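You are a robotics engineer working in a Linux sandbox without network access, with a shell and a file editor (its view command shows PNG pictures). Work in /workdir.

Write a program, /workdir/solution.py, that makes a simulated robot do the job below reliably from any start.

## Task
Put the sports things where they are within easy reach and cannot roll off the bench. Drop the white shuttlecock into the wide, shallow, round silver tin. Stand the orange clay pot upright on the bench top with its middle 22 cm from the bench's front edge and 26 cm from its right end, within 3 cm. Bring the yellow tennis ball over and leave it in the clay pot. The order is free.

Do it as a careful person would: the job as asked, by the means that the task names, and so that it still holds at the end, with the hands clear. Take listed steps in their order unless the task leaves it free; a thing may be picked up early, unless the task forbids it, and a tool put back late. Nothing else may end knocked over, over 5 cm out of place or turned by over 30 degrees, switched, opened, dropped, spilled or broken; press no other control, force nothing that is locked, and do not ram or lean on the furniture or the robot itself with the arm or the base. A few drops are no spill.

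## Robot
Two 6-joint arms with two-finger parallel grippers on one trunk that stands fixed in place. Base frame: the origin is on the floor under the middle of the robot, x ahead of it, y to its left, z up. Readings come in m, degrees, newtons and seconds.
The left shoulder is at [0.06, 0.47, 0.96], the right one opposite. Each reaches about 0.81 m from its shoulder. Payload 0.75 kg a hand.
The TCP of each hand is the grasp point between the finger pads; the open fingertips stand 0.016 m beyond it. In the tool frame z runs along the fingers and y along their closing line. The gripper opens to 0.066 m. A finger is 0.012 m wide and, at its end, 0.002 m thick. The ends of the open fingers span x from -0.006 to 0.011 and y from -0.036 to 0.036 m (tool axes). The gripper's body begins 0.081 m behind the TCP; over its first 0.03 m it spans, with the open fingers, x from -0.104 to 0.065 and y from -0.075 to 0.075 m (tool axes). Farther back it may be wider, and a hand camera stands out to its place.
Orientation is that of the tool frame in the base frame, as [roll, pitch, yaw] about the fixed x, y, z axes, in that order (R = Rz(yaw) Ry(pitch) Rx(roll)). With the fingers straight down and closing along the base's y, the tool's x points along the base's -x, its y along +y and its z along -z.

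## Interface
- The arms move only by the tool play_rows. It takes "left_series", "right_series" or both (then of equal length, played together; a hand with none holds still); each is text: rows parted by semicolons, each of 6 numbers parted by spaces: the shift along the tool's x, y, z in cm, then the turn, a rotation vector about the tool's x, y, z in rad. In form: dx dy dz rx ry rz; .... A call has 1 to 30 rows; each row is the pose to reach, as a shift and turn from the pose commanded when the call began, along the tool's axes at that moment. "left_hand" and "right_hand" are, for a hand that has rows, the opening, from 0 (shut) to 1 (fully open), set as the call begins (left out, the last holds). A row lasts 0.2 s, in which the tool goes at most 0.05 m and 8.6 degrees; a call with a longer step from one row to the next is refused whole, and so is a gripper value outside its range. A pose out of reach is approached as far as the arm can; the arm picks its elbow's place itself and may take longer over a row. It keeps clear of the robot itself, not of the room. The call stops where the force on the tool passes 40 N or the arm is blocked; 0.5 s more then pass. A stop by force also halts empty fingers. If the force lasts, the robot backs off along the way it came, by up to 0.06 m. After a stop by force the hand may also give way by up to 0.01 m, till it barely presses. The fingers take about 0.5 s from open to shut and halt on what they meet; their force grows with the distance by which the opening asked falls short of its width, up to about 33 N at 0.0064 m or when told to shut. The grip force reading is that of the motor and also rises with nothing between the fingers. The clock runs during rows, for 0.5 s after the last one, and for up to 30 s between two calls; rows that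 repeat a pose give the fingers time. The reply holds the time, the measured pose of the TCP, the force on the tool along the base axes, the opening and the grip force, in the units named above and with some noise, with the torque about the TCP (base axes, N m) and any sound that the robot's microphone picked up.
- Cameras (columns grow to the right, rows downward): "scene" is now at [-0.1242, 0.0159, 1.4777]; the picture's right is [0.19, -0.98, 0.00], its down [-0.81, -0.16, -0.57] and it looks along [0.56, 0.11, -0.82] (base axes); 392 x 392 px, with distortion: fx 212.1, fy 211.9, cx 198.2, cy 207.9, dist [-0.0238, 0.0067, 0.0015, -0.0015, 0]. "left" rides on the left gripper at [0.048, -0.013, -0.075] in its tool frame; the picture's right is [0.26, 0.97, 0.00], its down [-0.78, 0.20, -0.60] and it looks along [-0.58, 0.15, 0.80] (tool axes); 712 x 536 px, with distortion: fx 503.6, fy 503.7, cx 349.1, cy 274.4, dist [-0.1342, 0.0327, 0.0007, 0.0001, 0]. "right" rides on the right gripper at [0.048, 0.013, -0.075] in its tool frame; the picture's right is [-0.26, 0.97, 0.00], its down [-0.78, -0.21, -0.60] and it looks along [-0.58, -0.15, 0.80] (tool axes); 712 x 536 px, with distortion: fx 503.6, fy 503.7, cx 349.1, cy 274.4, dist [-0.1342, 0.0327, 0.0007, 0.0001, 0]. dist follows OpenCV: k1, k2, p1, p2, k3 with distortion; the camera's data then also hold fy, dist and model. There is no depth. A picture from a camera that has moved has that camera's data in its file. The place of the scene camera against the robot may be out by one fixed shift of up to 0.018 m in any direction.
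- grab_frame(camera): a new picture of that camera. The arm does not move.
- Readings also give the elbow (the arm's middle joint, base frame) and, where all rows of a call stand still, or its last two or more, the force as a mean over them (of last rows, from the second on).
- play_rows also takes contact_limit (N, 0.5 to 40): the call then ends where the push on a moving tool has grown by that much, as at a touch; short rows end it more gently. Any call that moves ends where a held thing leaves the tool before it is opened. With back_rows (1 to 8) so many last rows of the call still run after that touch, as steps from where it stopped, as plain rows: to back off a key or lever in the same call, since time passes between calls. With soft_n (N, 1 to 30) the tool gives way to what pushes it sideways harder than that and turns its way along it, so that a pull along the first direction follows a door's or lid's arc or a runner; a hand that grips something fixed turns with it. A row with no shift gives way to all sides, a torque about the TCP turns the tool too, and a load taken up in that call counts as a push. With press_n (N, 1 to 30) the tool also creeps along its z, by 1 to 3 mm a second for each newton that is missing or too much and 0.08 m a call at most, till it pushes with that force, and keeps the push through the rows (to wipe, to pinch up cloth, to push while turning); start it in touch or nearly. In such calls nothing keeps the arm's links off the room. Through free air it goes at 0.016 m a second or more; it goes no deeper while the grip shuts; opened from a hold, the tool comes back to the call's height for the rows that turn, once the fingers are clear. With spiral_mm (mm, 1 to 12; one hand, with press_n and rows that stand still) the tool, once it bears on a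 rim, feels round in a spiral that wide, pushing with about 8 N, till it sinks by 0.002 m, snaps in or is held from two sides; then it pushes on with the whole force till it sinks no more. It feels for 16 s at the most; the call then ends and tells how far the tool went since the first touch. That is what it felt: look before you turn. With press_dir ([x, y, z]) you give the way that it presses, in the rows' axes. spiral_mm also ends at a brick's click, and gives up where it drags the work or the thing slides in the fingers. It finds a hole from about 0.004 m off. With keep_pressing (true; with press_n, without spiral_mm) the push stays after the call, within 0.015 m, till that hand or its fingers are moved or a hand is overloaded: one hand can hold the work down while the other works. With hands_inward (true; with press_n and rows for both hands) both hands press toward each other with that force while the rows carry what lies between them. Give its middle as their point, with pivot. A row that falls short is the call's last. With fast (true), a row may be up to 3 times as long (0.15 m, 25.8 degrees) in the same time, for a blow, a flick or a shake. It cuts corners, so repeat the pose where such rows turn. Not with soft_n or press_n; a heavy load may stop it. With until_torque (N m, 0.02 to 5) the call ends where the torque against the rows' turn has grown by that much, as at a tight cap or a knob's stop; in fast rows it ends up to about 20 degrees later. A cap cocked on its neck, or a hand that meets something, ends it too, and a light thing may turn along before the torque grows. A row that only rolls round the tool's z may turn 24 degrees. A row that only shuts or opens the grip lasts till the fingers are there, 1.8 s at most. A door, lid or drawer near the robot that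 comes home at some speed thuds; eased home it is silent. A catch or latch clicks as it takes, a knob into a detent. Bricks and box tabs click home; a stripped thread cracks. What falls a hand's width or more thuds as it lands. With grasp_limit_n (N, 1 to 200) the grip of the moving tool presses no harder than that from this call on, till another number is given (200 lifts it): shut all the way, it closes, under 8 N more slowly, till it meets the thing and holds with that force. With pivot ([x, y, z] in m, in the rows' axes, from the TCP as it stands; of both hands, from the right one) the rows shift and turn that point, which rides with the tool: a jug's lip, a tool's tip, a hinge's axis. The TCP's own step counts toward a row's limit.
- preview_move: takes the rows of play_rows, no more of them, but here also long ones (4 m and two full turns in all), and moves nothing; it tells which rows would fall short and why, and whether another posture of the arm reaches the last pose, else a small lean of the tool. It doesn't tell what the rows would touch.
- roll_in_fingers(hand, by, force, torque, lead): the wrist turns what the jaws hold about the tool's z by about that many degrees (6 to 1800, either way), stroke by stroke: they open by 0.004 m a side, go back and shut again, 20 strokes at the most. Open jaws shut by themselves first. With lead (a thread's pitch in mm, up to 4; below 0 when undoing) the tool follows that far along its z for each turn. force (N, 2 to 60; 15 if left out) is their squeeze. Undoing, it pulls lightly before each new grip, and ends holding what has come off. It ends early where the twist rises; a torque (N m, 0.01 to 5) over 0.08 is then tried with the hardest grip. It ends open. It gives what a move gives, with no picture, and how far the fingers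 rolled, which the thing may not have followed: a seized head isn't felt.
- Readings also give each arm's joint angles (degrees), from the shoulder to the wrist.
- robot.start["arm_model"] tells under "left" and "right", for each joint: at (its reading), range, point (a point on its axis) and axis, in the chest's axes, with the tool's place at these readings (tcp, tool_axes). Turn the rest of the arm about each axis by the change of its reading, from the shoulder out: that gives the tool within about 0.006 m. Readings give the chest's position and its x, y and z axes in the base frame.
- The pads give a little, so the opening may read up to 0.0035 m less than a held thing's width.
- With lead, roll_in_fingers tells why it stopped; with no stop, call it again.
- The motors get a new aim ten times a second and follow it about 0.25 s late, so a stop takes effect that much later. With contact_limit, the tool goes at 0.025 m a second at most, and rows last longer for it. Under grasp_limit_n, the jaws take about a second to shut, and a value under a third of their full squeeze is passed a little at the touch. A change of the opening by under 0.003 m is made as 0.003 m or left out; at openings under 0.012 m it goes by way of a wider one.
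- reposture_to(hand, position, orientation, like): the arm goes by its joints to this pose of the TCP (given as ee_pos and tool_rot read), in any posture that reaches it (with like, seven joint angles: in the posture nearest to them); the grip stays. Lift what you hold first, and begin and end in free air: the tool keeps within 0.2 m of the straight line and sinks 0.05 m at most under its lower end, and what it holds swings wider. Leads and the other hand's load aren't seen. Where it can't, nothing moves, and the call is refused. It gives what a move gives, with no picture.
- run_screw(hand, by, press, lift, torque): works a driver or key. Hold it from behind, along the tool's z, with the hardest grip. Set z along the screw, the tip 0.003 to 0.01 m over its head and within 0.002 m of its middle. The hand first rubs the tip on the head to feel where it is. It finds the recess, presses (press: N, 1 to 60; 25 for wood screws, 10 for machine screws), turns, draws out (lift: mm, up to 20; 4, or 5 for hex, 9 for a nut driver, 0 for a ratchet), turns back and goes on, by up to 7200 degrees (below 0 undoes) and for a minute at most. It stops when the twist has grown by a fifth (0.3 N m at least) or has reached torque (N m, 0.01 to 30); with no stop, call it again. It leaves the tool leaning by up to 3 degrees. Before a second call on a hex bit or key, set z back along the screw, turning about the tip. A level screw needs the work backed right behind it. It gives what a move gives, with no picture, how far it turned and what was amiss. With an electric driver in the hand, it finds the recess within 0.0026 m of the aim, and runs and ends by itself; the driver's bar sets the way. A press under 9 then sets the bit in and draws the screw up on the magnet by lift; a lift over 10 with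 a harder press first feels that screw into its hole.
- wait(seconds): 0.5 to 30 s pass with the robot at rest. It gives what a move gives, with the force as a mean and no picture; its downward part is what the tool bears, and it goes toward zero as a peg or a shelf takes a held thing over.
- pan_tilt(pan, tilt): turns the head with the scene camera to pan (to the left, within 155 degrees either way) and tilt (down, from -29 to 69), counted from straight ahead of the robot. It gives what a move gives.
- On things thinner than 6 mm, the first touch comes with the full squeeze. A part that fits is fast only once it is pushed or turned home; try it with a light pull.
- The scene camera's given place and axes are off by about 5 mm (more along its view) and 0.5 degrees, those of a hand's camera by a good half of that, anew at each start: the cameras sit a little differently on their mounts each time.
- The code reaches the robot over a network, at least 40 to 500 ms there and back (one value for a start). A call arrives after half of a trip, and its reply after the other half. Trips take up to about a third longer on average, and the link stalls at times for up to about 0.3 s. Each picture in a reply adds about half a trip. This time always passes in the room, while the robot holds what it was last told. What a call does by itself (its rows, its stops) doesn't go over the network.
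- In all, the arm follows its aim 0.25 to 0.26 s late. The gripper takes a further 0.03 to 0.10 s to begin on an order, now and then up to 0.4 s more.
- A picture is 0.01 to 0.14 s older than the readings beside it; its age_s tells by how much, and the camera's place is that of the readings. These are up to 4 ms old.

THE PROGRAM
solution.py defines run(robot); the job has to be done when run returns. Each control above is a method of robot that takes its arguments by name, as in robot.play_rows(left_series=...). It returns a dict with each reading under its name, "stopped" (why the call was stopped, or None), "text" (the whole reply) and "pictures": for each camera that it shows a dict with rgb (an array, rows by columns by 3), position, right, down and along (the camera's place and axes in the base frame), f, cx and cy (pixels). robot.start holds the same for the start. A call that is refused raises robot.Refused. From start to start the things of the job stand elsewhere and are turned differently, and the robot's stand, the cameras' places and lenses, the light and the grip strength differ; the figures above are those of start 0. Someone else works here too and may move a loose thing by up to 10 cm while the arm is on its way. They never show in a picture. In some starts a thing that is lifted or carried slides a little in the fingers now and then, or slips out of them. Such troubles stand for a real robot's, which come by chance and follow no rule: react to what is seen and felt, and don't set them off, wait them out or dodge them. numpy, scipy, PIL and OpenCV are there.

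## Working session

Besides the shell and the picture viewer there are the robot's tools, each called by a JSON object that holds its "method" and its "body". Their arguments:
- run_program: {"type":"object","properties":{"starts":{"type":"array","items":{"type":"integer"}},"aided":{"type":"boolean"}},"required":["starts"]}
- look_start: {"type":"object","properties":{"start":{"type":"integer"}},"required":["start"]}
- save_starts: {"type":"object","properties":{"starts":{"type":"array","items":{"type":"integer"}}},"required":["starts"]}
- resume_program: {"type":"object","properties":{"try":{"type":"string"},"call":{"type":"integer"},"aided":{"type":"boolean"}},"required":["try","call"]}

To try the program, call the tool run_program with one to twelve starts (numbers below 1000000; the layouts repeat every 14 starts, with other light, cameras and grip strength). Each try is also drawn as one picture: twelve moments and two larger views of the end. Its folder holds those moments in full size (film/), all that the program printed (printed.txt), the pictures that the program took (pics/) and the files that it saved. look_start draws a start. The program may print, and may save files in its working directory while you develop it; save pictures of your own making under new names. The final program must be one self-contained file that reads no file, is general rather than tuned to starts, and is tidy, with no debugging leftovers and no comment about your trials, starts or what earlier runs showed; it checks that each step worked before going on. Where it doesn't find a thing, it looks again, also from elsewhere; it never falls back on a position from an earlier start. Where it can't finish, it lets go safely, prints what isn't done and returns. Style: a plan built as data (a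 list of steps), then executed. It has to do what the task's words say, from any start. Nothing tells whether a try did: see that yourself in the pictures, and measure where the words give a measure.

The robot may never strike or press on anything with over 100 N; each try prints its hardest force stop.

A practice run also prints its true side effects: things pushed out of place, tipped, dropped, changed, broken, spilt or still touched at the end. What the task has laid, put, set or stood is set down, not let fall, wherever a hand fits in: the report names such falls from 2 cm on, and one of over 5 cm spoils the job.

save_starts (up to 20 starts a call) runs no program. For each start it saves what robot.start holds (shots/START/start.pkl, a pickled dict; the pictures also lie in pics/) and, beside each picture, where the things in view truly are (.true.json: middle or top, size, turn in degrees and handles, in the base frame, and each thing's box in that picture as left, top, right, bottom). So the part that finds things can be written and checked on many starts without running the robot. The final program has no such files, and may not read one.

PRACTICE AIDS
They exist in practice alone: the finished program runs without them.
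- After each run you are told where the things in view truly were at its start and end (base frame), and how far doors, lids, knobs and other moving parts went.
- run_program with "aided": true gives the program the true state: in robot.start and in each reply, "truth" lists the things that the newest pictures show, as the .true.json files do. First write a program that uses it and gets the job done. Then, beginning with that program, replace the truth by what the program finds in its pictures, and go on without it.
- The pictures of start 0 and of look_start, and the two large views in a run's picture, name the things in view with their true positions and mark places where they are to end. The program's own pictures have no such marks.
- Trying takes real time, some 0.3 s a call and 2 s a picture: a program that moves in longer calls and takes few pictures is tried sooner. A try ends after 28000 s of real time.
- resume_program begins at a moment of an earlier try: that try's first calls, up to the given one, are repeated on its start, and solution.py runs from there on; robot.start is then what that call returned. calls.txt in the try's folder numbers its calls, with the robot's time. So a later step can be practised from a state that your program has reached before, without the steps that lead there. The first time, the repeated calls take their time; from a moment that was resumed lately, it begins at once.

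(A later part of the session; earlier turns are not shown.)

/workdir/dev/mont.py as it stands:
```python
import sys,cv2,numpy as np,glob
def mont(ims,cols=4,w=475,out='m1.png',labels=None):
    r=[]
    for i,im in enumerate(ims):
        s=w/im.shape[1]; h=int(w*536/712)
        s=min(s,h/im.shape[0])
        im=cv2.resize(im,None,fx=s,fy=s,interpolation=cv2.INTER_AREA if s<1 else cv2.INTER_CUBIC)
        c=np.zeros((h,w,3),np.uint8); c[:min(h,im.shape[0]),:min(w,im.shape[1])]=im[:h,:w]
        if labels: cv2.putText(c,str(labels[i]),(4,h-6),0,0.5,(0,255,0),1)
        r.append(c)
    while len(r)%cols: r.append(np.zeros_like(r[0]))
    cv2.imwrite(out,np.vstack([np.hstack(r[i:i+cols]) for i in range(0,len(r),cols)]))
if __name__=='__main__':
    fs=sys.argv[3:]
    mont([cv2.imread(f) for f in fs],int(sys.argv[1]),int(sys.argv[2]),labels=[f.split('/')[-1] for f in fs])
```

```bash
cd /workdir && ls runs runs/007* && cat runs/007*/trace.txt | cut -c1-200 | head -330; cat dev/show.py dev/load.py
```

```text
runs:
002_start3
003_start3
004_start17
007_start3

runs/007_start3:
calls.txt
film
film.png
log.pkl
pics
printed.txt
solution.py
trace.txt
> survey
  #1 t4 l n19 d [ 58.  462.2  -3.6] p [ 215.5  550.3 1146.4] F [-6.1, -6.4, -9.2] w 0.0659 0.2 
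  #2 t7 r n11 d [  91.3 -230.9   -5.9] p [ 222.  -399.9 1150.1] F [8.7, 5.2, 8.7] w 0.0659 0.1 
  PIC 0 scene
    search tin's mouth [549.2 112.3] 0.79
    fit tin's mouth   sup 0.86 view 1.00 at [549.2 112.7 890. ] chg [0.  0.3 0. ] lean [0. 0.] err [12.2  0.7  0. ]
    search clay pot [ 505.2 -323.7] 0.68
    fit clay pot   sup 1.00 view 1.00 at [ 501.6 -321.5  907.5] chg [-3.6  2.2  0. ] lean [0. 0.] err [10.6 -5.5  0.5]
    search jug [565.2 -43.7] 0.57
    fit jug   sup 0.98 view 1.00 at [559.2 -43.2 925. ] chg [-6.   0.5  0. ] lean [0. 0.] err [19.2 -1.2  0. ]
    search shuttlecock [325.2 152.3] 0.77
    fit shuttlecock   sup 1.00 view 1.00 at [323.2 150.8 902. ] chg [-2.  -1.5  0. ] lean [0. 0.] err [6.2 0.8 0. ]
    search tennis ball [385.2   4.3] 0.76
    fit tennis ball   sup 1.00 view 1.00 at [383.9   5.4 893. ] chg [-1.3  1.1  0. ] lean [0. 0.] err [ 9.9 -1.6  0. ]
    inside shuttlecock False
    inside tennis ball False
> attempt shuttlecock into the tin
> pick_up
> approach
  #4 t14 l n13 d [ -16.8 -290.4  119.6] p [ 235.8  261.2 1035.5] F [1.2, 1.3, 7.1] w 0.0659 0.1 
  PIC 1 left
    search shuttlecock [315.2 154.8] 0.54
    fit shuttlecock   sup 0.98 view 1.00 at [316.9 151.8 902.5] chg [ 1.7 -3.   0.5] lean [ 2.2 -1.4] err [-0.1  1.8  0.5]
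  #5 t17 l n11 d [-78.8  -7.1  99.8] p [299.9 172.2 971.6] F [-7.9, 10.4, -3.1] w 0.0659 0.1 
      TRUTH shuttlecock [0.254, 0.104, 0.902] tilt 0
  #6 t18 l n2 d [-6.6  0.1 -4.7] p [303.7 168.  978.2] F [-6.5, 9.9, -4.0] w 0.0659 0.1 
  PIC 2 left
    fit shuttlecock   sup 0.00 view 0.55 at [316.9 151.8 902.5] chg [0. 0. 0.] lean [0. 0.] err [62.9 47.8  0.5]
PRINT shuttlecock into the tin: the shuttlecock is not where the hand came to take it
> make_safe
> let_go
  #7 t20 l n6 d [0. 0. 0.] p [303.9 167.4 978.8] F [-6.5, 6.7, -2.7] w 0.0659 0.1 
  #8 t23 l n10 d [ -8.7   0.  -39.1] p [ 298.3  173.  1007.2] F [-0.3, -0.5, -10.6] w 0.0659 0.1 
  #9 t25 l n4 d [ -3.6   0.7 -10.1] p [ 298.4  174.1 1018.3] F [0.1, -1.5, -8.4] w 0.0659 0.1 
  #10 t27 l n6 d [ -1.1  -0.1 -60. ] p [ 282.7  193.3 1073.2] F [0.0, 0.1, -9.2] w 0.0659 0.2 
  #11 t28 l n6 d [0. 0. 0.] p [ 282.8  193.3 1074.3] F [0.4, -1.7, -8.3] w 0.0659 0.1 
> survey
  #12 t32 l n15 d [ 252.3  179.  -203. ] p [ 217.3  551.7 1148.7] F [-5.3, -6.2, -12.6] w 0.0659 0.0 
  PIC 3 scene
    search tin's mouth [549.2 112.3] 0.79
    fit tin's mouth   sup 0.84 view 1.00 at [549.1 112.7 890. ] chg [-0.1  0.3  0. ] lean [0. 0.] err [12.1  0.7  0. ]
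    search clay pot [ 505.2 -323.7] 0.68
    fit clay pot   sup 1.00 view 1.00 at [ 501.7 -321.5  907.5] chg [-3.5  2.2  0. ] lean [0. 0.] err [10.7 -5.5  0.5]
    search jug [565.2 -43.7] 0.57
    fit jug   sup 0.98 view 1.00 at [559.  -43.2 925. ] chg [-6.2  0.5  0. ] lean [0. 0.] err [19.  -1.2  0. ]
    search shuttlecock [261.2 100.3] 0.77
    fit shuttlecock   sup 1.00 view 1.00 at [259.2 102.9 902. ] chg [-2.   2.6  0. ] lean [0. 0.] err [ 5.2 -1.1  0. ]
    search tennis ball [385.2   4.3] 0.76
    fit tennis ball   sup 1.00 view 1.00 at [383.6   5.7 893. ] chg [-1.6  1.4  0. ] lean [0. 0.] err [ 9.6 -1.3  0. ]
    inside shuttlecock False
    inside tennis ball False
> attempt shuttlecock into the tin
> pick_up
> approach
  #13 t38 l n14 d [  26.6 -322.3  126. ] p [ 194.   227.9 1035.5] F [-0.1, 1.2, 5.5] w 0.0659 0.1 
  PIC 4 left
    search shuttlecock [255.2  98.9] 0.50
    fit shuttlecock   sup 0.99 view 1.00 at [253.3 108.  902.2] chg [-2.   9.1  0.2] lean [-0.9 -0.8] err [-0.7  4.   0.2]
  #14 t41 l n11 d [-77.6  -5.7  98.1] p [241.1 131.7 971.8] F [-6.2, 12.7, -3.0] w 0.0659 0.0 
  #15 t42 l n2 d [-6.5 -0.5 -4.1] p [242.3 126.5 977.9] F [-6.5, 10.7, -6.0] w 0.0659 0.1 
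  PIC 5 left
    fit shuttlecock   sup 0.99 view 0.58 at [253.9 103.7 898.7] chg [ 0.7 -4.3 -3.5] lean [-0.6 -0.4] err [-0.1 -0.3 -3.3]
  #16 t45 l n12 d [-1.4 -0.6 49.3] p [254.  105.2 937.4] F [-1.1, 5.5, 3.4] w 0.0659 0.1 
  #17 t46 l n2 d [ 3.4 -0.8  2.3] p [253.8 104.1 936.6] F [0.8, 1.8, 4.4] w 0.0659 0.1 
  #18 t48 l n2 d [ 3.8 -0.1  1.2] p [251.9 106.2 933.4] F [2.3, -4.9, 7.0] w 0.0659 0.2 
  #19 t51 l n6 d [0. 0. 0.] p [251.3 106.4 932.3] F [-0.3, 0.0, 3.6] w 0.0281 12.8 
  #20 t53 l n8 d [-11.8  -0.  -25.4] p [249.  109.5 943.9] F [-0.5, -0.8, -10.8] w 0.0281 12.5 
      TRUTH shuttlecock [0.25, 0.106, 0.914] tilt 1
  #21 t55 l n5 d [ -9.9   0.5 -13.7] p [252.5 107.4 960.5] F [0.7, -2.4, -6.3] w 0.0281 13.2 
      TRUTH shuttlecock [0.254, 0.103, 0.93] tilt 1
  PIC 6 left
    fit shuttlecock held  sup 0.95 view 0.48 at [253.2 105.2 928.4] chg [-1.9  0.3  1.5] lean [-0.9  0.1] err [-0.8  2.2 -1.6]
> put_down
  #22 t57 l n6 d [ -3.3  58.6 -12.4] p [300.6 135.9 974.3] F [2.2, -2.5, -7.1] w 0.0281 12.8 
      TRUTH shuttlecock [0.303, 0.132, 0.944] tilt 1
  #23 t59 l n6 d [ -7.8  58.6 -10.2] p [350.3 166.5 993.6] F [-7.7, 5.8, -7.4] w 0.0281 13.3 
      TRUTH shuttlecock [0.353, 0.162, 0.964] tilt 3
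  #24 t61 l n6 d [-12.   58.6  -4.3] p [ 401.1  196.3 1006.8] F [-13.6, 8.2, -5.5] w 0.0281 13.3 
      TRUTH shuttlecock [0.405, 0.192, 0.976] tilt 3
  #25 t63 l n5 d [-13.1  52.5   2.2] p [ 447.5  222.6 1010.2] F [-14.3, 7.1, -6.0] w 0.0281 13.0 
      TRUTH shuttlecock [0.451, 0.219, 0.98] tilt 2
  #26 t64 l n6 d [-56.1 -11.3  18.2] p [ 485.7  178.5 1016.4] F [-16.8, 12.4, -7.6] w 0.0281 12.5 
      TRUTH shuttlecock [0.49, 0.176, 0.986] tilt 1
  #27 t66 l n5 d [-41.7 -13.6  12.5] p [ 511.7  140.4 1023. ] F [-17.5, 13.8, -7.8] w 0.0281 12.9 
      TRUTH shuttlecock [0.515, 0.139, 0.992] tilt 1
  PIC 7 left
    fit shuttlecock held  sup 0.57 view 0.55 at [516.  143.7 991. ] chg [2.6 5.1 0.1] lean [ 8.8 -4.6] err [ 1.   4.7 -1. ]
    search tin's mouth [597.1 188.7] 0.47
    fit tin's mouth   sup 0.00 view 0.15 at [597.1 188.7 890. ] chg [0. 0. 0.] lean [0. 0.] err [60.1 76.7  0. ]
    fit tin's mouth   sup 0.84 view 0.14 at [541.  108.8 890.3] chg [-8.1 -3.8  0.3] lean [ 0.2 -0. ] err [ 4.  -3.2  0.3]
PRINT shuttlecock into the tin: the tin does not show where it was
> make_safe
> put_down
  #28 t68 l n2 d [0. 0. 0.] p [ 511.9  140.2 1023.3] F [-15.3, 11.2, -5.8] w 0.0281 13.0 
  #29 t70 l n6 d [ 51.4  19.9 -23.6] p [ 480.6  184.7 1010.4] F [16.2, -12.1, 4.1] w 0.0281 12.7 
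      TRUTH shuttlecock [0.484, 0.183, 0.979] tilt 0
  #30 t71 l n5 d [ 39.2  21.2 -30.9] p [ 450.1  229.1 1024.6] F [14.6, -9.5, 4.4] w 0.0281 12.8 
      TRUTH shuttlecock [0.454, 0.227, 0.993] tilt 1
  #31 t73 l n6 d [23.3  0.7 53. ] p [452.5 229.2 983. ] F [2.8, -1.8, 5.9] w 0.0281 13.5 
      TRUTH shuttlecock [0.458, 0.227, 0.952] tilt 3
  #32 t74 l n3 d [ 8.  -0.7 14.2] p [452.1 230.7 966.5] F [2.1, -0.4, 7.5] w 0.0281 12.5 
      TRUTH shuttlecock [0.457, 0.229, 0.935] tilt 1
  PIC 8 left
    fit shuttlecock held  sup 0.73 view 0.53 at [455.9 229.  934.8] chg [-0.3 -5.4  0.3] lean [-6.3  9.4] err [-1.1  0.  -0.2]
  #33 t76 l n5 d [ 6.   8.5 14.7] p [455.9 235.9 950.8] F [2.3, -2.0, 6.2] w 0.0281 12.8 
      TRUTH shuttlecock [0.461, 0.235, 0.92] tilt 1
  PIC 9 left
    fit shuttlecock held  sup 0.78 view 0.50 at [458.9 234.4 919. ] chg [-0.7  0.3 -0.1] lean [-0.5 -0.9] err [-2.1 -0.6 -0. ]
  #34 t79 l n5 d [ 5.8  2.3 13.3] p [458.1 237.6 936.2] F [1.9, -2.6, 6.6] w 0.0281 13.0 
      TRUTH shuttlecock [0.463, 0.237, 0.904] tilt 1
> let_go
  #35 t81 l n6 d [0. 0. 0.] p [458.  238.1 934.5] F [3.1, -1.8, 6.1] w 0.0522 0.0 
      TRUTH shuttlecock [0.464, 0.234, 0.904] tilt 3
  #36 t83 l n10 d [ -8.6  -0.1 -39.1] p [447.1 244.2 954.7] F [-1.1, 1.8, -8.6] w 0.0522 0.0 
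  #37 t85 l n6 d [-10.8   0.2 -16. ] p [450.6 243.3 973.5] F [-1.0, -0.7, -9.4] w 0.0522 0.0 
  #38 t87 l n6 d [ -1.3  -0.9 -60.3] p [ 429.9  254.9 1029.1] F [-0.1, 2.2, -9.9] w 0.0522 0.0 
  #39 t89 l n6 d [0. 0. 0.] p [ 429.7  254.8 1031. ] F [3.3, -1.3, -5.1] w 0.0659 0.1 
> survey
  #40 t93 l n16 d [ 246.1  152.1 -248.2] p [ 216.9  551.7 1148.5] F [-4.2, -3.4, -11.5] w 0.0659 0.0 
  PIC 10 scene
    search tin's mouth [549.2 112.3] 0.79
    fit tin's mouth   sup 0.85 view 1.00 at [549.1 112.8 890. ] chg [-0.1  0.5  0. ] lean [0. 0.] err [12.1  0.8  0. ]
    search clay pot [ 505.2 -323.7] 0.68
    fit clay pot   sup 1.00 view 1.00 at [ 501.8 -321.4  907.5] chg [-3.4  2.3  0. ] lean [0. 0.] err [10.8 -5.4  0.5]
    search jug [565.2 -43.7] 0.57
    fit jug   sup 0.99 view 1.00 at [559.2 -43.1 925. ] chg [-6.   0.6  0. ] lean [0. 0.] err [19.2 -1.1  0. ]
    search shuttlecock [477.2 236.3] 0.76
    fit shuttlecock   sup 1.00 view 1.00 at [474.6 237.7 902. ] chg [-2.6  1.4  0. ] lean [0. 0.] err [10.6  3.7 -2. ]
    search tennis ball [385.2   4.3] 0.76
    fit tennis ball   sup 1.00 view 1.00 at [383.9   5.5 893. ] chg [-1.3  1.2  0. ] lean [0. 0.] err [ 9.9 -1.5  0. ]
    inside shuttlecock False
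    inside tennis ball False
> attempt shuttlecock into the tin
> pick_up
> approach
  #41 t98 l n13 d [-129.5 -240.3  125.7] p [ 350.2  310.5 1038.8] F [0.5, 0.9, 6.3] w 0.0659 0.0 
  PIC 11 left
    search shuttlecock [449.4 238.5] 0.74
    fit shuttlecock   sup 0.97 view 1.00 at [451.7 233.  906.2] chg [ 2.4 -5.5  4.2] lean [ 3.  -0.3] err [-12.3  -1.    2.2]
  #42 t101 l n10 d [-69.8 -18.5  95.6] p [427.7 245.5 975.2] F [-11.2, 7.3, -1.4] w 0.0659 0.2 
  #43 t102 l n2 d [-7.2  1.  -4.5] p [432.9 243.1 981.5] F [-12.5, 6.9, -3.7] w 0.0659 0.0 
  PIC 12 left
    fit shuttlecock   sup 1.00 view 0.64 at [460.2 229.3 904.1] chg [ 8.4 -3.6 -2.1] lean [0.9 1.1] err [-3.8 -4.7  0.1]
  #44 t106 l n12 d [-6.8  1.5 49.7] p [456.6 231.3 939.9] F [-12.7, 6.9, 0.0] w 0.0659 0.1 
  #45 t110 l n6 d [0. 0. 0.] p [458.7 230.7 940.7] F [-8.7, 4.6, -0.4] w 0.0255 12.5 
      TRUTH shuttlecock [0.463, 0.23, 0.904] tilt 2
  #46 t112 l n8 d [-11.8   0.  -25.4] p [458.4 230.9 951.7] F [-1.5, 0.1, -9.8] w 0.0255 12.8 
      TRUTH shuttlecock [0.462, 0.231, 0.915] tilt 4
  #47 t114 l n5 d [ -7.    0.  -15.5] p [458.5 231.  968.3] F [-1.0, 0.7, -10.0] w 0.0255 12.8 
      TRUTH shuttlecock [0.463, 0.23, 0.932] tilt 2
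  PIC 13 left
    fit shuttlecock held  sup 0.75 view 0.43 at [458.5 228.3 931.6] chg [-1.5 -1.5 -0.1] lean [-1.  -0.5] err [-4.5 -1.7 -0.4]
> put_down
  #48 t116 l n6 d [-24.8   0.2 -53.5] p [ 458.2  231.  1028.8] F [-1.7, -0.2, -10.3] w 0.0255 12.6 
      TRUTH shuttlecock [0.462, 0.23, 0.992] tilt 2
  #49 t118 l n6 d [-46.3 -30.8  22.5] p [ 485.9  181.8 1045. ] F [-13.2, 10.5, -6.1] w 0.0255 12.9 
      TRUTH shuttlecock [0.491, 0.18, 1.009] tilt 1
  #50 t119 l n5 d [-27.3 -20.3  33.8] p [ 507.8  142.2 1027.2] F [-18.1, 12.8, -8.4] w 0.0255 12.6 
      TRUTH shuttlecock [0.511, 0.141, 0.991] tilt 2
  #51 t120 l n2 d [ 0.3  0.8 -0.3] p [ 508.5  142.1 1027.6] F [-18.0, 14.5, -8.3] w 0.0255 12.3 
  PIC 14 left
    fit shuttlecock held  sup 0.52 view 0.50 at [514.1 142.  990.9] chg [ 5.9  2.5 -0. ] lean [ 4.5 -7.5] err [ 2.1  1.  -0.1]
    search tin's mouth [603.8 157.5] 0.58
    fit tin's mouth   sup 0.00 view 0.27 at [603.8 157.5 890. ] chg [0. 0. 0.] lean [0. 0.] err [66.8 45.5  0. ]
    fit tin's mouth   sup 0.93 view 0.30 at [536.1 106.7 893.4] chg [-7.8 -6.8  3.4] lean [-0.4  0.4] err [-0.9 -5.3  3.4]
  #52 t122 l n5 d [-39.2  -9.5  14.8] p [ 536.7  110.7 1029.9] F [-23.0, 17.7, -10.1] w 0.0252 16.9 
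      TRUTH shuttlecock [0.54, 0.11, 0.994] tilt 2
  #53 t126 l n15 d [26.6 -1.1 58.4] p [539.2 107.2 972.2] F [5.6, -3.6, 6.6] w 0.0252 16.5 
      TRUTH shuttlecock [0.544, 0.106, 0.936] tilt 1
  #54 t127 l n3 d [6.1 0.2 4.2] p [536.  109.3 961.8] F [6.5, -5.2, 5.9] w 0.0252 15.5 
      TRUTH shuttlecock [0.54, 0.109, 0.925] tilt 2
  #55 t128 l n2 d [-1.8  0.4 -3.5] p [535.5 109.6 961.4] F [-3.6, 2.6, -0.4] w 0.0252 15.8 
  #56 t129 l n2 d [-2.5  0.5 -3.6] p [535.2 109.8 961.3] F [-4.1, 3.3, -2.2] w 0.0252 16.4 
  PIC 15 left
    fit shuttlecock held  sup 0.00 view 0.43 at [534.6 107.2 924.6] chg [0. 0. 0.] lean [0. 0.] err [-4.4 -1.8 -0.4]
  #57 t131 l n4 d [3.  0.5 9.2] p [538.1 108.7 956.9] F [10.6, -7.1, 4.3] w 0.0252 16.0 
      TRUTH shuttlecock [0.543, 0.108, 0.921] tilt 2
  #58 t132 l n3 d [ 3.9 -0.4  3.8] p [536.7 109.6 953.8] F [9.1, -5.8, 5.4] w 0.0252 16.0 
      TRUTH shuttlecock [0.541, 0.109, 0.917] tilt 2
> let_go
  #59 t134 l n6 d [0. 0. 0.] p [536.2 109.4 952.9] F [6.7, -5.4, 4.7] w 0.0492 0.1 
      TRUTH shuttlecock [0.539, 0.113, 0.906] tilt 0
  #60 t137 l n10 d [ -8.7   0.  -39. ] p [527.7 115.3 968.1] F [-1.0, 0.2, -10.1] w 0.0492 0.0 
  #61 t139 l n7 d [-10.8   0.3 -21.3] p [528.5 114.6 992.3] F [-0.2, -1.3, -8.1] w 0.0492 0.0 
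  #62 t141 l n6 d [ -1.4   0.3 -59.9] p [ 509.1  129.2 1049. ] F [4.5, -3.9, -5.1] w 0.0492 0.1 
  #63 t143 l n6 d [0. 0. 0.] p [ 509.8  129.2 1051. ] F [10.3, -8.1, 0.6] w 0.0659 0.1 
> survey
  #64 t148 l n21 d [ 392.3  166.7 -298.6] p [ 216.   555.3 1146.5] F [0.1, -2.7, -10.0] w 0.0659 0.1 
  PIC 16 scene
    search tin's mouth [549.2 112.3] 0.69
    fit tin's mouth   sup 0.88 view 1.00 at [549.2 112.9 890. ] chg [-0.   0.6  0. ] lean [0. 0.] err [12.2  0.9  0. ]
    search clay pot [ 505.2 -323.7] 0.68
    fit clay pot   sup 1.00 view 1.00 at [ 501.8 -321.4  907.5] chg [-3.4  2.3  0. ] lean [0. 0.] err [10.8 -5.4  0.5]
    search jug [565.2 -43.7] 0.57
    fit jug   sup 0.99 view 1.00 at [559.1 -43.1 925. ] chg [-6.1  0.6  0. ] lean [0. 0.] err [19.1 -1.1  0. ]
    search shuttlecock [565.2 116.3] 0.62
    fit shuttlecock   sup 0.31 view 1.00 at [569.6 100.1 902. ] chg [  4.4 -16.2   0. ] lean [0. 0.] err [ 30.6 -12.9  -4. ]
    fit shuttlecock  LYING sup 0.58 view 1.00 at [584.   76.8 880.9] chg [ 18.8 -39.5   0. ] lean [0. 0.] err [ 45.  -36.2 -25.1]
    fit shuttlecock  LYING sup 0.61 view 1.00 at [550.4 139.9 880.9] chg [-14.8  23.6   0. ] lean [0. 0.] err [ 11.4  26.9 -25.1]
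    fit shuttlecock  LYING sup 0.62 view 1.00 at [549.4 137.9 880.9] chg [-15.8  21.6   0. ] lean [0. 0.] err [ 10.4  24.9 -25.1]
    fit shuttlecock  LYING sup 0.60 view 1.00 at [549.4 137.8 880.9] chg [-15.8  21.5   0. ] lean [0. 0.] err [ 10.4  24.8 -25.1]
    search tennis ball [385.2   4.3] 0.76
    fit tennis ball   sup 1.00 view 1.00 at [383.9   5.6 893. ] chg [-1.3  1.3  0. ] lean [0. 0.] err [ 9.9 -1.4  0. ]
    inside shuttlecock True
    inside tennis ball False
> attempt clay pot onto its mark
> pick_up
> approach
  #65 t154 r n11 d [-219.9   55.1  106.6] p [ 436.3 -344.  1045.4] F [-15.5, -5.3, -6.5] w 0.0659 0.0 
  PIC 17 right
    search clay pot [ 491.4 -309.8] 0.69
    fit clay pot   sup 0.99 view 0.76 at [ 488.4 -314.4  913.4] chg [-3.  -4.6  5.9] lean [4.2 0.3] err [-2.6  1.6  6.4]
  #66 t157 r n7 d [-59.  -37.5  38.1] p [ 504.1 -361.2 1006. ] F [-18.4, -2.9, -5.9] w 0.0659 0.1 
  PIC 18 right
    fit clay pot   sup 1.00 view 0.29 at [ 491.4 -313.   913.3] chg [ 3.   1.4 -0.1] lean [-0.3 -0.2] err [0.4 3.  6.3]
  #67 t160 r n11 d [-3.1  0.3 44.2] p [ 511.5 -359.6  966.3] F [4.4, 1.2, 6.8] w 0.0659 0.0 
  #68 t161 r n3 d [4.6 1.1 4.4] p [ 507.4 -360.8  959.9] F [6.7, 1.0, 6.3] w 0.0659 0.1 
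  #69 t164 r n6 d [0. 0. 0.] p [ 507.1 -360.4  959.6] F [3.0, 0.8, 6.3] w 0.0059 33.3 
      TRUTH clay pot [0.485, -0.319, 0.908] tilt 0
  #70 t166 r n8 d [  0.1   0.  -28. ] p [ 504.3 -361.5  976.7] F [-12.9, -2.6, -9.1] w 0.0056 33.2 
      TRUTH clay pot [0.483, -0.322, 0.922] tilt 4
  #71 t167 r n4 d [ -2.7   0.2 -11. ] p [ 507.1 -360.3  981.1] F [-5.8, -1.2, -10.8] w 0.0056 33.0 
      TRUTH clay pot [0.486, -0.321, 0.926] tilt 4
  #72 t168 r n3 d [ 0.2 -0.1 -6.5] p [ 507.8 -360.1  982.9] F [4.1, 0.8, -9.2] w 0.0056 32.6 
      TRUTH clay pot [0.488, -0.32, 0.928] tilt 4
  PIC 19 right
    fit clay pot held  sup 0.00 view 0.17 at [ 491.5 -312.7  936.8] chg [0. 0. 0.] lean [0. 0.] err [3.5 7.3 8.8]
> put_down
  #73 t171 r n6 d [ 2.3 60.   0.6] p [ 490.3 -304.6  985.7] F [22.2, 8.5, 1.6] w 0.0056 32.9 
      TRUTH clay pot [0.467, -0.268, 0.93] tilt 5
  #74 t173 r n6 d [-4.  59.8  1.3] p [ 465.  -249.6  987.7] F [-9.0, -5.5, -10.3] w 0.0052 33.3 
      TRUTH clay pot [0.437, -0.218, 0.929] tilt 6
  #75 t175 r n8 d [-20.3  80.5   4.9] p [ 436.9 -172.9  992.2] F [-17.7, -14.3, -9.6] w 0.0048 33.3 
      TRUTH clay pot [0.405, -0.146, 0.933] tilt 5
  #76 t176 r n2 d [-1.4  0.9 10.2] p [ 438.5 -169.7  985.8] F [-3.2, -3.6, 0.2] w 0.0048 33.2 
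      TRUTH clay pot [0.406, -0.143, 0.927] tilt 5
  PIC 20 right
    fit clay pot held  sup 0.00 view 0.17 at [ 404.2 -133.7  939.2] chg [0. 0. 0.] lean [0. 0.] err [-1.8  9.3 12.2]
  #77 t178 r n5 d [ 2.1 -0.4 17.7] p [ 437.6 -169.1  970. ] F [2.6, 3.2, 4.6] w 0.0048 32.5 
      TRUTH clay pot [0.404, -0.143, 0.912] tilt 4
  PIC 21 right
    fit clay pot held  sup 0.00 view 0.17 at [ 402.6 -133.3  923.8] chg [0. 0. 0.] lean [0. 0.] err [-1.4  9.7 12.8]
  #78 t180 r n5 d [ 1.8 -1.5 16. ] p [ 442.7 -172.9  962. ] F [12.7, 7.0, 14.5] w 0.0052 32.8 
      TRUTH clay pot [0.406, -0.145, 0.908] tilt 0
  #79 t181 r n4 d [2.8 4.8 7.9] p [ 442.6 -173.   961.7] F [19.3, 9.6, 23.9] w 0.0052 32.4 
> let_go
  #80 t183 r n6 d [0. 0. 0.] p [ 433.8 -170.4  947.3] F [2.6, 2.7, 4.6] w 0.0292 0.1 
  #81 t186 r n10 d [  0.3   0.1 -40. ] p [ 432.1 -171.8  975.2] F [-9.8, -8.2, -8.0] w 0.0292 0.0 
  #82 t187 r n4 d [ -2.   -0.2 -12.2] p [ 434.  -170.9  980.7] F [-4.5, -4.2, -7.3] w 0.0292 0.0 
  #83 t189 r n6 d [  0.9   0.4 -66.6] p [ 435.1 -169.7 1053.1] F [-9.8, -8.6, -11.8] w 0.0292 0.1 
  #84 t191 r n6 d [0. 0. 0.] p [ 434.9 -169.2 1053.5] F [3.4, 3.7, 1.5] w 0.0659 0.0 
> survey
  #85 t195 r n14 d [315.2 -13.5 -96. ] p [ 217.9 -399.6 1150.8] F [8.2, 4.9, 7.8] w 0.0659 0.0 
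  PIC 22 scene
    search tin's mouth [549.2 112.3] 0.68
    fit tin's mouth   sup 0.88 view 1.00 at [549.3 112.8 890. ] chg [0.  0.4 0. ] lean [0. 0.] err [12.3  0.8  0. ]
    search clay pot [ 417.2 -151.7] 0.69
    fit clay pot   sup 1.00 view 1.00 at [ 415.2 -147.5  907.5] chg [-2.   4.2  0. ] lean [0. 0.] err [ 9.2 -2.5  0.5]
    search jug [565.2 -43.7] 0.57
    fit jug   sup 0.98 view 1.00 at [558.8 -43.2 925. ] chg [-6.4  0.5  0. ] lean [0. 0.] err [18.8 -1.2  0. ]
    search shuttlecock [557.2 112.3] 0.62
    fit shuttlecock   sup 0.31 view 1.00 at [568.9 101.2 902. ] chg [ 11.7 -11.1   0. ] lean [0. 0.] err [ 29.9 -11.8  -4. ]
    fit shuttlecock  LYING sup 0.59 view 1.00 at [574.1  79.8 880.9] chg [ 16.9 -32.5   0. ] lean [0. 0.] err [ 35.1 -33.2 -25.1]
    fit shuttlecock  LYING sup 0.61 view 1.00 at [550.  138.3 880.9] chg [-7.2 26.   0. ] lean [0. 0.] err [ 11.   25.3 -25.1]
    fit shuttlecock  LYING sup 0.58 view 1.00 at [549.3 135.1 880.9] chg [-7.9 22.8  0. ] lean [0. 0.] err [ 10.3  22.1 -25.1]
    fit shuttlecock  LYING sup 0.62 view 1.00 at [548.9 136.2 880.9] chg [-8.3 23.9  0. ] lean [0. 0.] err [  9.9  23.2 -25.1]
    search tennis ball [385.2   4.3] 0.76
    fit tennis ball   sup 1.00 view 1.00 at [383.9   5.6 893. ] chg [-1.3  1.2  0. ] lean [0. 0.] err [ 9.9 -1.4  0. ]
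    inside shuttlecock True
    inside tennis ball False
> attempt tennis ball into the clay pot
> pick_up
> approach
  #86 t203 r n16 d [-115.3  350.3  143.8] p [ 335.3  -51.9 1013.4] F [-11.4, -18.4, -7.8] w 0.0659 0.1 
  PIC 23 right
    search tennis ball [365.5   6. ] 0.79
    fit tennis ball   sup 1.00 view 1.00 at [364.3   3.4 897.7] chg [-1.2 -2.6  4.7] lean [ 0.5 -0. ] err [-9.7 -3.6  4.7]
  #87 t206 r n7 d [-41.7   6.9  71.3] p [359.2  -3.3 950.2] F [-14.2, -21.1, -5.3] w 0.0659 0.0 
  PIC 24 right
    fit tennis ball   sup 1.00 view 1.00 at [368.7   5.2 899.4] chg [4.3 1.8 1.7] lean [-0.3  0.1] err [-5.3 -1.8  6.4]
  #88 t208 r n6 d [-3.4 -3.3 22.2] p [364.4   3.  931.4] F [-6.4, -8.6, 2.0] w 0.0659 0.0 
  #89 t209 r n2 d [ 1.5 -2.4  2.2] p [367.2   2.7 930.6] F [4.6, 5.7, 6.7] w 0.0659 0.1 
  #90 t210 r n2 d [2.6 0.1 1.2] p [365.8   0.8 926.3] F [2.9, 4.8, 3.9] w 0.0659 0.1 
  #91 t211 r n2 d [-0.5 -0.  -2.6] p [365.6   0.4 926. ] F [0.5, -0.1, 2.1] w 0.0659 0.0 
  PIC 25 right
    fit tennis ball   sup 1.00 view 0.97 at [370.6   5.8 899.5] chg [1.9 0.6 0.1] lean [-0.2  0.2] err [-3.4 -1.2  6.5]
  #92 t213 r n2 d [-2.5 -1.3  1.3] p [367.2  -0.3 927.2] F [-8.0, -12.4, 0.9] w 0.0659 0.0 
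  #93 t214 r n2 d [-2.   0.5  2.5] p [368.3   0.1 924.3] F [-13.0, -19.8, -2.4] w 0.0659 0.1 
  #94 t215 r n2 d [-1.6  1.2 -0.6] p [369.1   1.8 925.3] F [-12.7, -20.5, -2.3] w 0.0659 0.1 
  PIC 26 right
    fit tennis ball   sup 1.00 view 0.89 at [370.6   6.  899.7] chg [-0.   0.2  0.2] lean [-0.1  0.1] err [-3.4 -1.   6.7]
  #95 t217 r n5 d [ 0.2  1.1 17.9] p [373.7   7.9 915.4] F [2.2, 0.3, 6.3] w 0.0659 0.1 
      TRUTH tennis ball [0.376, 0.007, 0.893] tilt 4
  #96 t218 r n3 d [6.2 1.6 6.7] p [369.8   4.2 904.5] F [-4.1, -9.6, 1.6] w 0.0659 0.1 
      TRUTH tennis ball [0.374, 0.008, 0.893] tilt 19
  #97 t219 r n2 d [-1.   0.3 -3. ] p [369.    3.6 903.8] F [1.8, 0.9, 3.2] w 0.0659 0.0 
  #98 t221 r n6 d [0. 0. 0.] p [367.7   4.5 903.6] F [0.1, -1.3, 3.2] w 0.0607 20.2 
  #99 t223 r n8 d [ -4.5   0.  -27.6] p [366.3   2.9 919.6] F [-8.2, -13.8, -6.8] w 0.0607 19.8 
      TRUTH tennis ball [0.371, 0.007, 0.909] tilt 19
  #100 t225 r n4 d [ -3.8  -0.3 -11.6] p [366.5   3.5 922.1] F [-3.1, -4.3, -7.4] w 0.0607 19.8 
  #101 t226 r n4 d [-2.8 -0.5 -9.2] p [367.1   5.5 927.4] F [-1.2, -1.7, -10.2] w 0.0607 20.0 
      TRUTH tennis ball [0.371, 0.009, 0.916] tilt 19
  PIC 27 right
    fit tennis ball held  sup 0.99 view 0.68 at [369.8   9.1 922.6] chg [-0.1  2.2 -0.9] lean [-2.   2.3] err [-1.2  0.1  6.6]
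> put_down
  #102 t229 r n6 d [ 41.9   4.1 -42.8] p [340.3 -31.3 969. ] F [14.1, 19.9, 1.1] w 0.0607 19.4 
      TRUTH tennis ball [0.345, -0.028, 0.958] tilt 19
  #103 t230 r n6 d [ 50.8   1.  -39.7] p [ 306.   -74.  1004.7] F [12.1, 18.7, 2.1] w 0.0607 20.2 
      TRUTH tennis ball [0.312, -0.072, 0.994] tilt 19
  #104 t232 r n5 d [ -5.8 -50.3 -16.5] p [ 341.5 -107.1 1024.4] F [-5.6, -7.6, -9.6] w 0.0607 19.7 
      TRUTH tennis ball [0.348, -0.106, 1.014] tilt 20
  #105 t233 r n2 d [-4.8 -1.5  3. ] p [ 345.3 -105.8 1030.1] F [-12.9, -15.5, -8.5] w 0.0607 19.6 
      TRUTH tennis ball [0.351, -0.104, 1.02] tilt 20
  #106 t234 r n2 d [-1.   0.1  8.7] p [ 346.4 -105.6 1025. ] F [-6.4, -8.4, -1.9] w 0.0607 20.2 
      TRUTH tennis ball [0.353, -0.104, 1.015] tilt 20
  PIC 28 right
    fit tennis ball held  sup 0.99 view 0.67 at [ 349.3 -103.2 1019.7] chg [-0.1  0.1  0.1] lean [ 0.3 -0.5] err [-3.7  0.8  4.7]
    search clay pot [ 396.8 -159. ] 0.69
    fit clay pot   sup 1.00 view 0.49 at [ 399.1 -144.6  913.7] chg [ 2.3 14.4  6.2] lean [-0.5  2. ] err [-6.9  0.4  6.7]
  #107 t236 r n6 d [ -7.3 -64.4  -2.4] p [ 396.3 -147.  1025.5] F [-14.3, -13.2, -8.6] w 0.0607 19.9 
      TRUTH tennis ball [0.402, -0.146, 1.016] tilt 20
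  #108 t240 r n14 d [-0.1  0.  56.3] p [ 398.1 -145.2  973.4] F [3.4, 3.0, 5.9] w 0.0607 19.7 
      TRUTH tennis ball [0.403, -0.144, 0.964] tilt 20
  #109 t241 r n3 d [ 2.6 -0.   4.2] p [ 396.6 -146.3  969.5] F [3.4, 2.2, 6.3] w 0.0607 20.0 
      TRUTH tennis ball [0.402, -0.145, 0.96] tilt 20
  PIC 29 right
    fit tennis ball held  sup 0.99 view 0.68 at [ 399.5 -144.   964.4] chg [ 0.1 -0.1  0.3] lean [-0.1 -1.3] err [-2.5  1.   4.4]
  #110 t243 r n5 d [ 0.8 -0.1 14.3] p [ 396.2 -147.2  955.9] F [-4.7, -2.8, 3.4] w 0.0603 19.9 
      TRUTH tennis ball [0.402, -0.146, 0.946] tilt 20
> let_go
exec(open('/workdir/dev/load.py').read())
run=glob.glob(f'/workdir/runs/{int(sys.argv[1]):03d}_*')[0]
log,fits=pickle.load(open(run+'/log.pkl','rb'))
idx=[int(a) for a in sys.argv[4:]] or [i for i,e in enumerate(log) if e[1]!='scene']
ims=[]
for i in idx:
    im=canvas(log[i][2]); s=1
    if log[i][1]=='scene': s=3; im=cv2.resize(im,None,fx=3,fy=3,interpolation=cv2.INTER_CUBIC)
    F=[f for f in fits if f[0]==i]; seen=set()
    for _,n,px,good in F:
        if not good and n in seen: continue
        seen.add(n)
        for u in px: cv2.circle(im,(int((u[0]+.5)*s),int((u[1]+.5)*s)),1 if s==3 else 2,(0,255,0) if good else (255,0,255),-1)
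    if s==3: im=im[330:780,300:900]
    ims.append(im)
mont(ims,int(sys.argv[2]),int(sys.argv[3]),out='/workdir/m1.png',labels=idx)
import sys,glob,pickle,json,time
sys.path.insert(0,'/workdir/dev')
for _f in sorted(glob.glob('/workdir/src/[a-y]_*.py')): exec(compile(open(_f).read(),_f,'exec'))
from mont import mont
np.set_printoptions(precision=1,suppress=True,linewidth=200)
NAMES={BALL:'tennis ball',SHUTTLECOCK:'shuttlecock',POT:'clay pot',TIN:'chain bath tin',TIN_MOUTH:'chain bath tin',JUG:'oil measuring jug'}
def rpose(e,h): return np.array(e[h+'_ee_pos']),Rotation.from_euler('xyz',e[h+'_tool_rot'],degrees=True).as_matrix()
def shot(d):
    s=pickle.load(open(d+'/start.pkl','rb')); T={}
    for c in ('scene','left','right'):
        for t in json.load(open(f'{d}/pics/000_{c}.true.json'))['things']: T[t['name']]=t
    return s,T
def canvas(p):
    K=np.array([[p['f'],0,p['cx']],[0,p['fy'],p['cy']],[0,0,1.]]); K2=K.copy(); K2[0,0]=K2[1,1]=0.93*p['f']
    return cv2.undistort(p['rgb'][...,::-1].copy(),K,np.array(p['dist'],float),None,K2)
def draw(im,v,b,col=(0,255,0),s=1):
    for u in v.outline(b)[0]: cv2.circle(im,(int((u[0]+.5)*s),int((u[1]+.5)*s)),1,col,-1)
```

```bash
cd /workdir && python3 dev/show.py 7 4 400 && cat shots/3/pics/000_scene.true.json | head -80; nproc
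```

```text
{"time_s": 0.0, "things": [{"name": "shuttlecock", "centre": [0.317, 0.15, 0.902], "size": [0.066, 0.066, 0.084], "yaw": 18.0, "tilt": 0, "foot_top_z": [0.86, 0.944], "box": [131, 196, 148, 218]}, {"name": "chain bath tin", "centre": [0.537, 0.112, 0.89], "size": [0.14, 0.136, 0.06], "yaw": -119.0, "tilt": 0, "foot_top_z": [0.86, 0.92], "box": [130, 148, 163, 179]}, {"name": "clay pot", "centre": [0.491, -0.316, 0.907], "size": [0.105, 0.102, 0.095], "yaw": -93.0, "tilt": 0, "foot_top_z": [0.86, 0.955], "box": [237, 141, 263, 172]}, {"name": "parts bench top", "top": [0.43, 0.3, 0.86], "size": [1.24, 0.4], "yaw": -90.0}, {"name": "tennis ball", "centre": [0.374, 0.007, 0.893], "size": [0.066, 0.066, 0.066], "yaw": 20.0, "tilt": 0, "foot_top_z": [0.86, 0.926], "box": [167, 181, 184, 198]}, {"name": "oil measuring jug", "centre": [0.54, -0.042, 0.925], "size": [0.092, 0.09, 0.13], "yaw": -90.0, "tilt": 0, "foot_top_z": [0.86, 0.99], "box": [170, 134, 194, 172]}, {"name": "shop rag", "centre": [0.47, 0.301, 0.861], "corners": [[0.601, 0.266, 0.861], [0.575, 0.382, 0.861], [0.339, 0.335, 0.861], [0.365, 0.218, 0.861]], "top_z": 0.869, "own_corners": [[0.339, 0.335, 0.861], [0.34, 0.333, 0.863], [0.575, 0.38, 0.863], [0.575, 0.382, 0.861]], "lies_open": 0.52, "box": [88, 162, 122, 211]}, {"name": "angles drawer", "centre": [0.416, -0.07, 0.723], "handles": [[0.196, -0.07, 0.738]], "moves": "slides", "axis": [-1.0, 0.0, 0.0], "now": 0.0, "shut_open": [0.0, 0.408], "box": [127, 228, 269, 249]}, {"name": "wax tin", "centre": [0.29, 0.44, 0.873], "size": [0.104, 0.104, 0.026], "yaw": -90.0, "tilt": 0, "foot_top_z": [0.86, 0.886], "box": [38, 212, 73, 239]}]}2
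```

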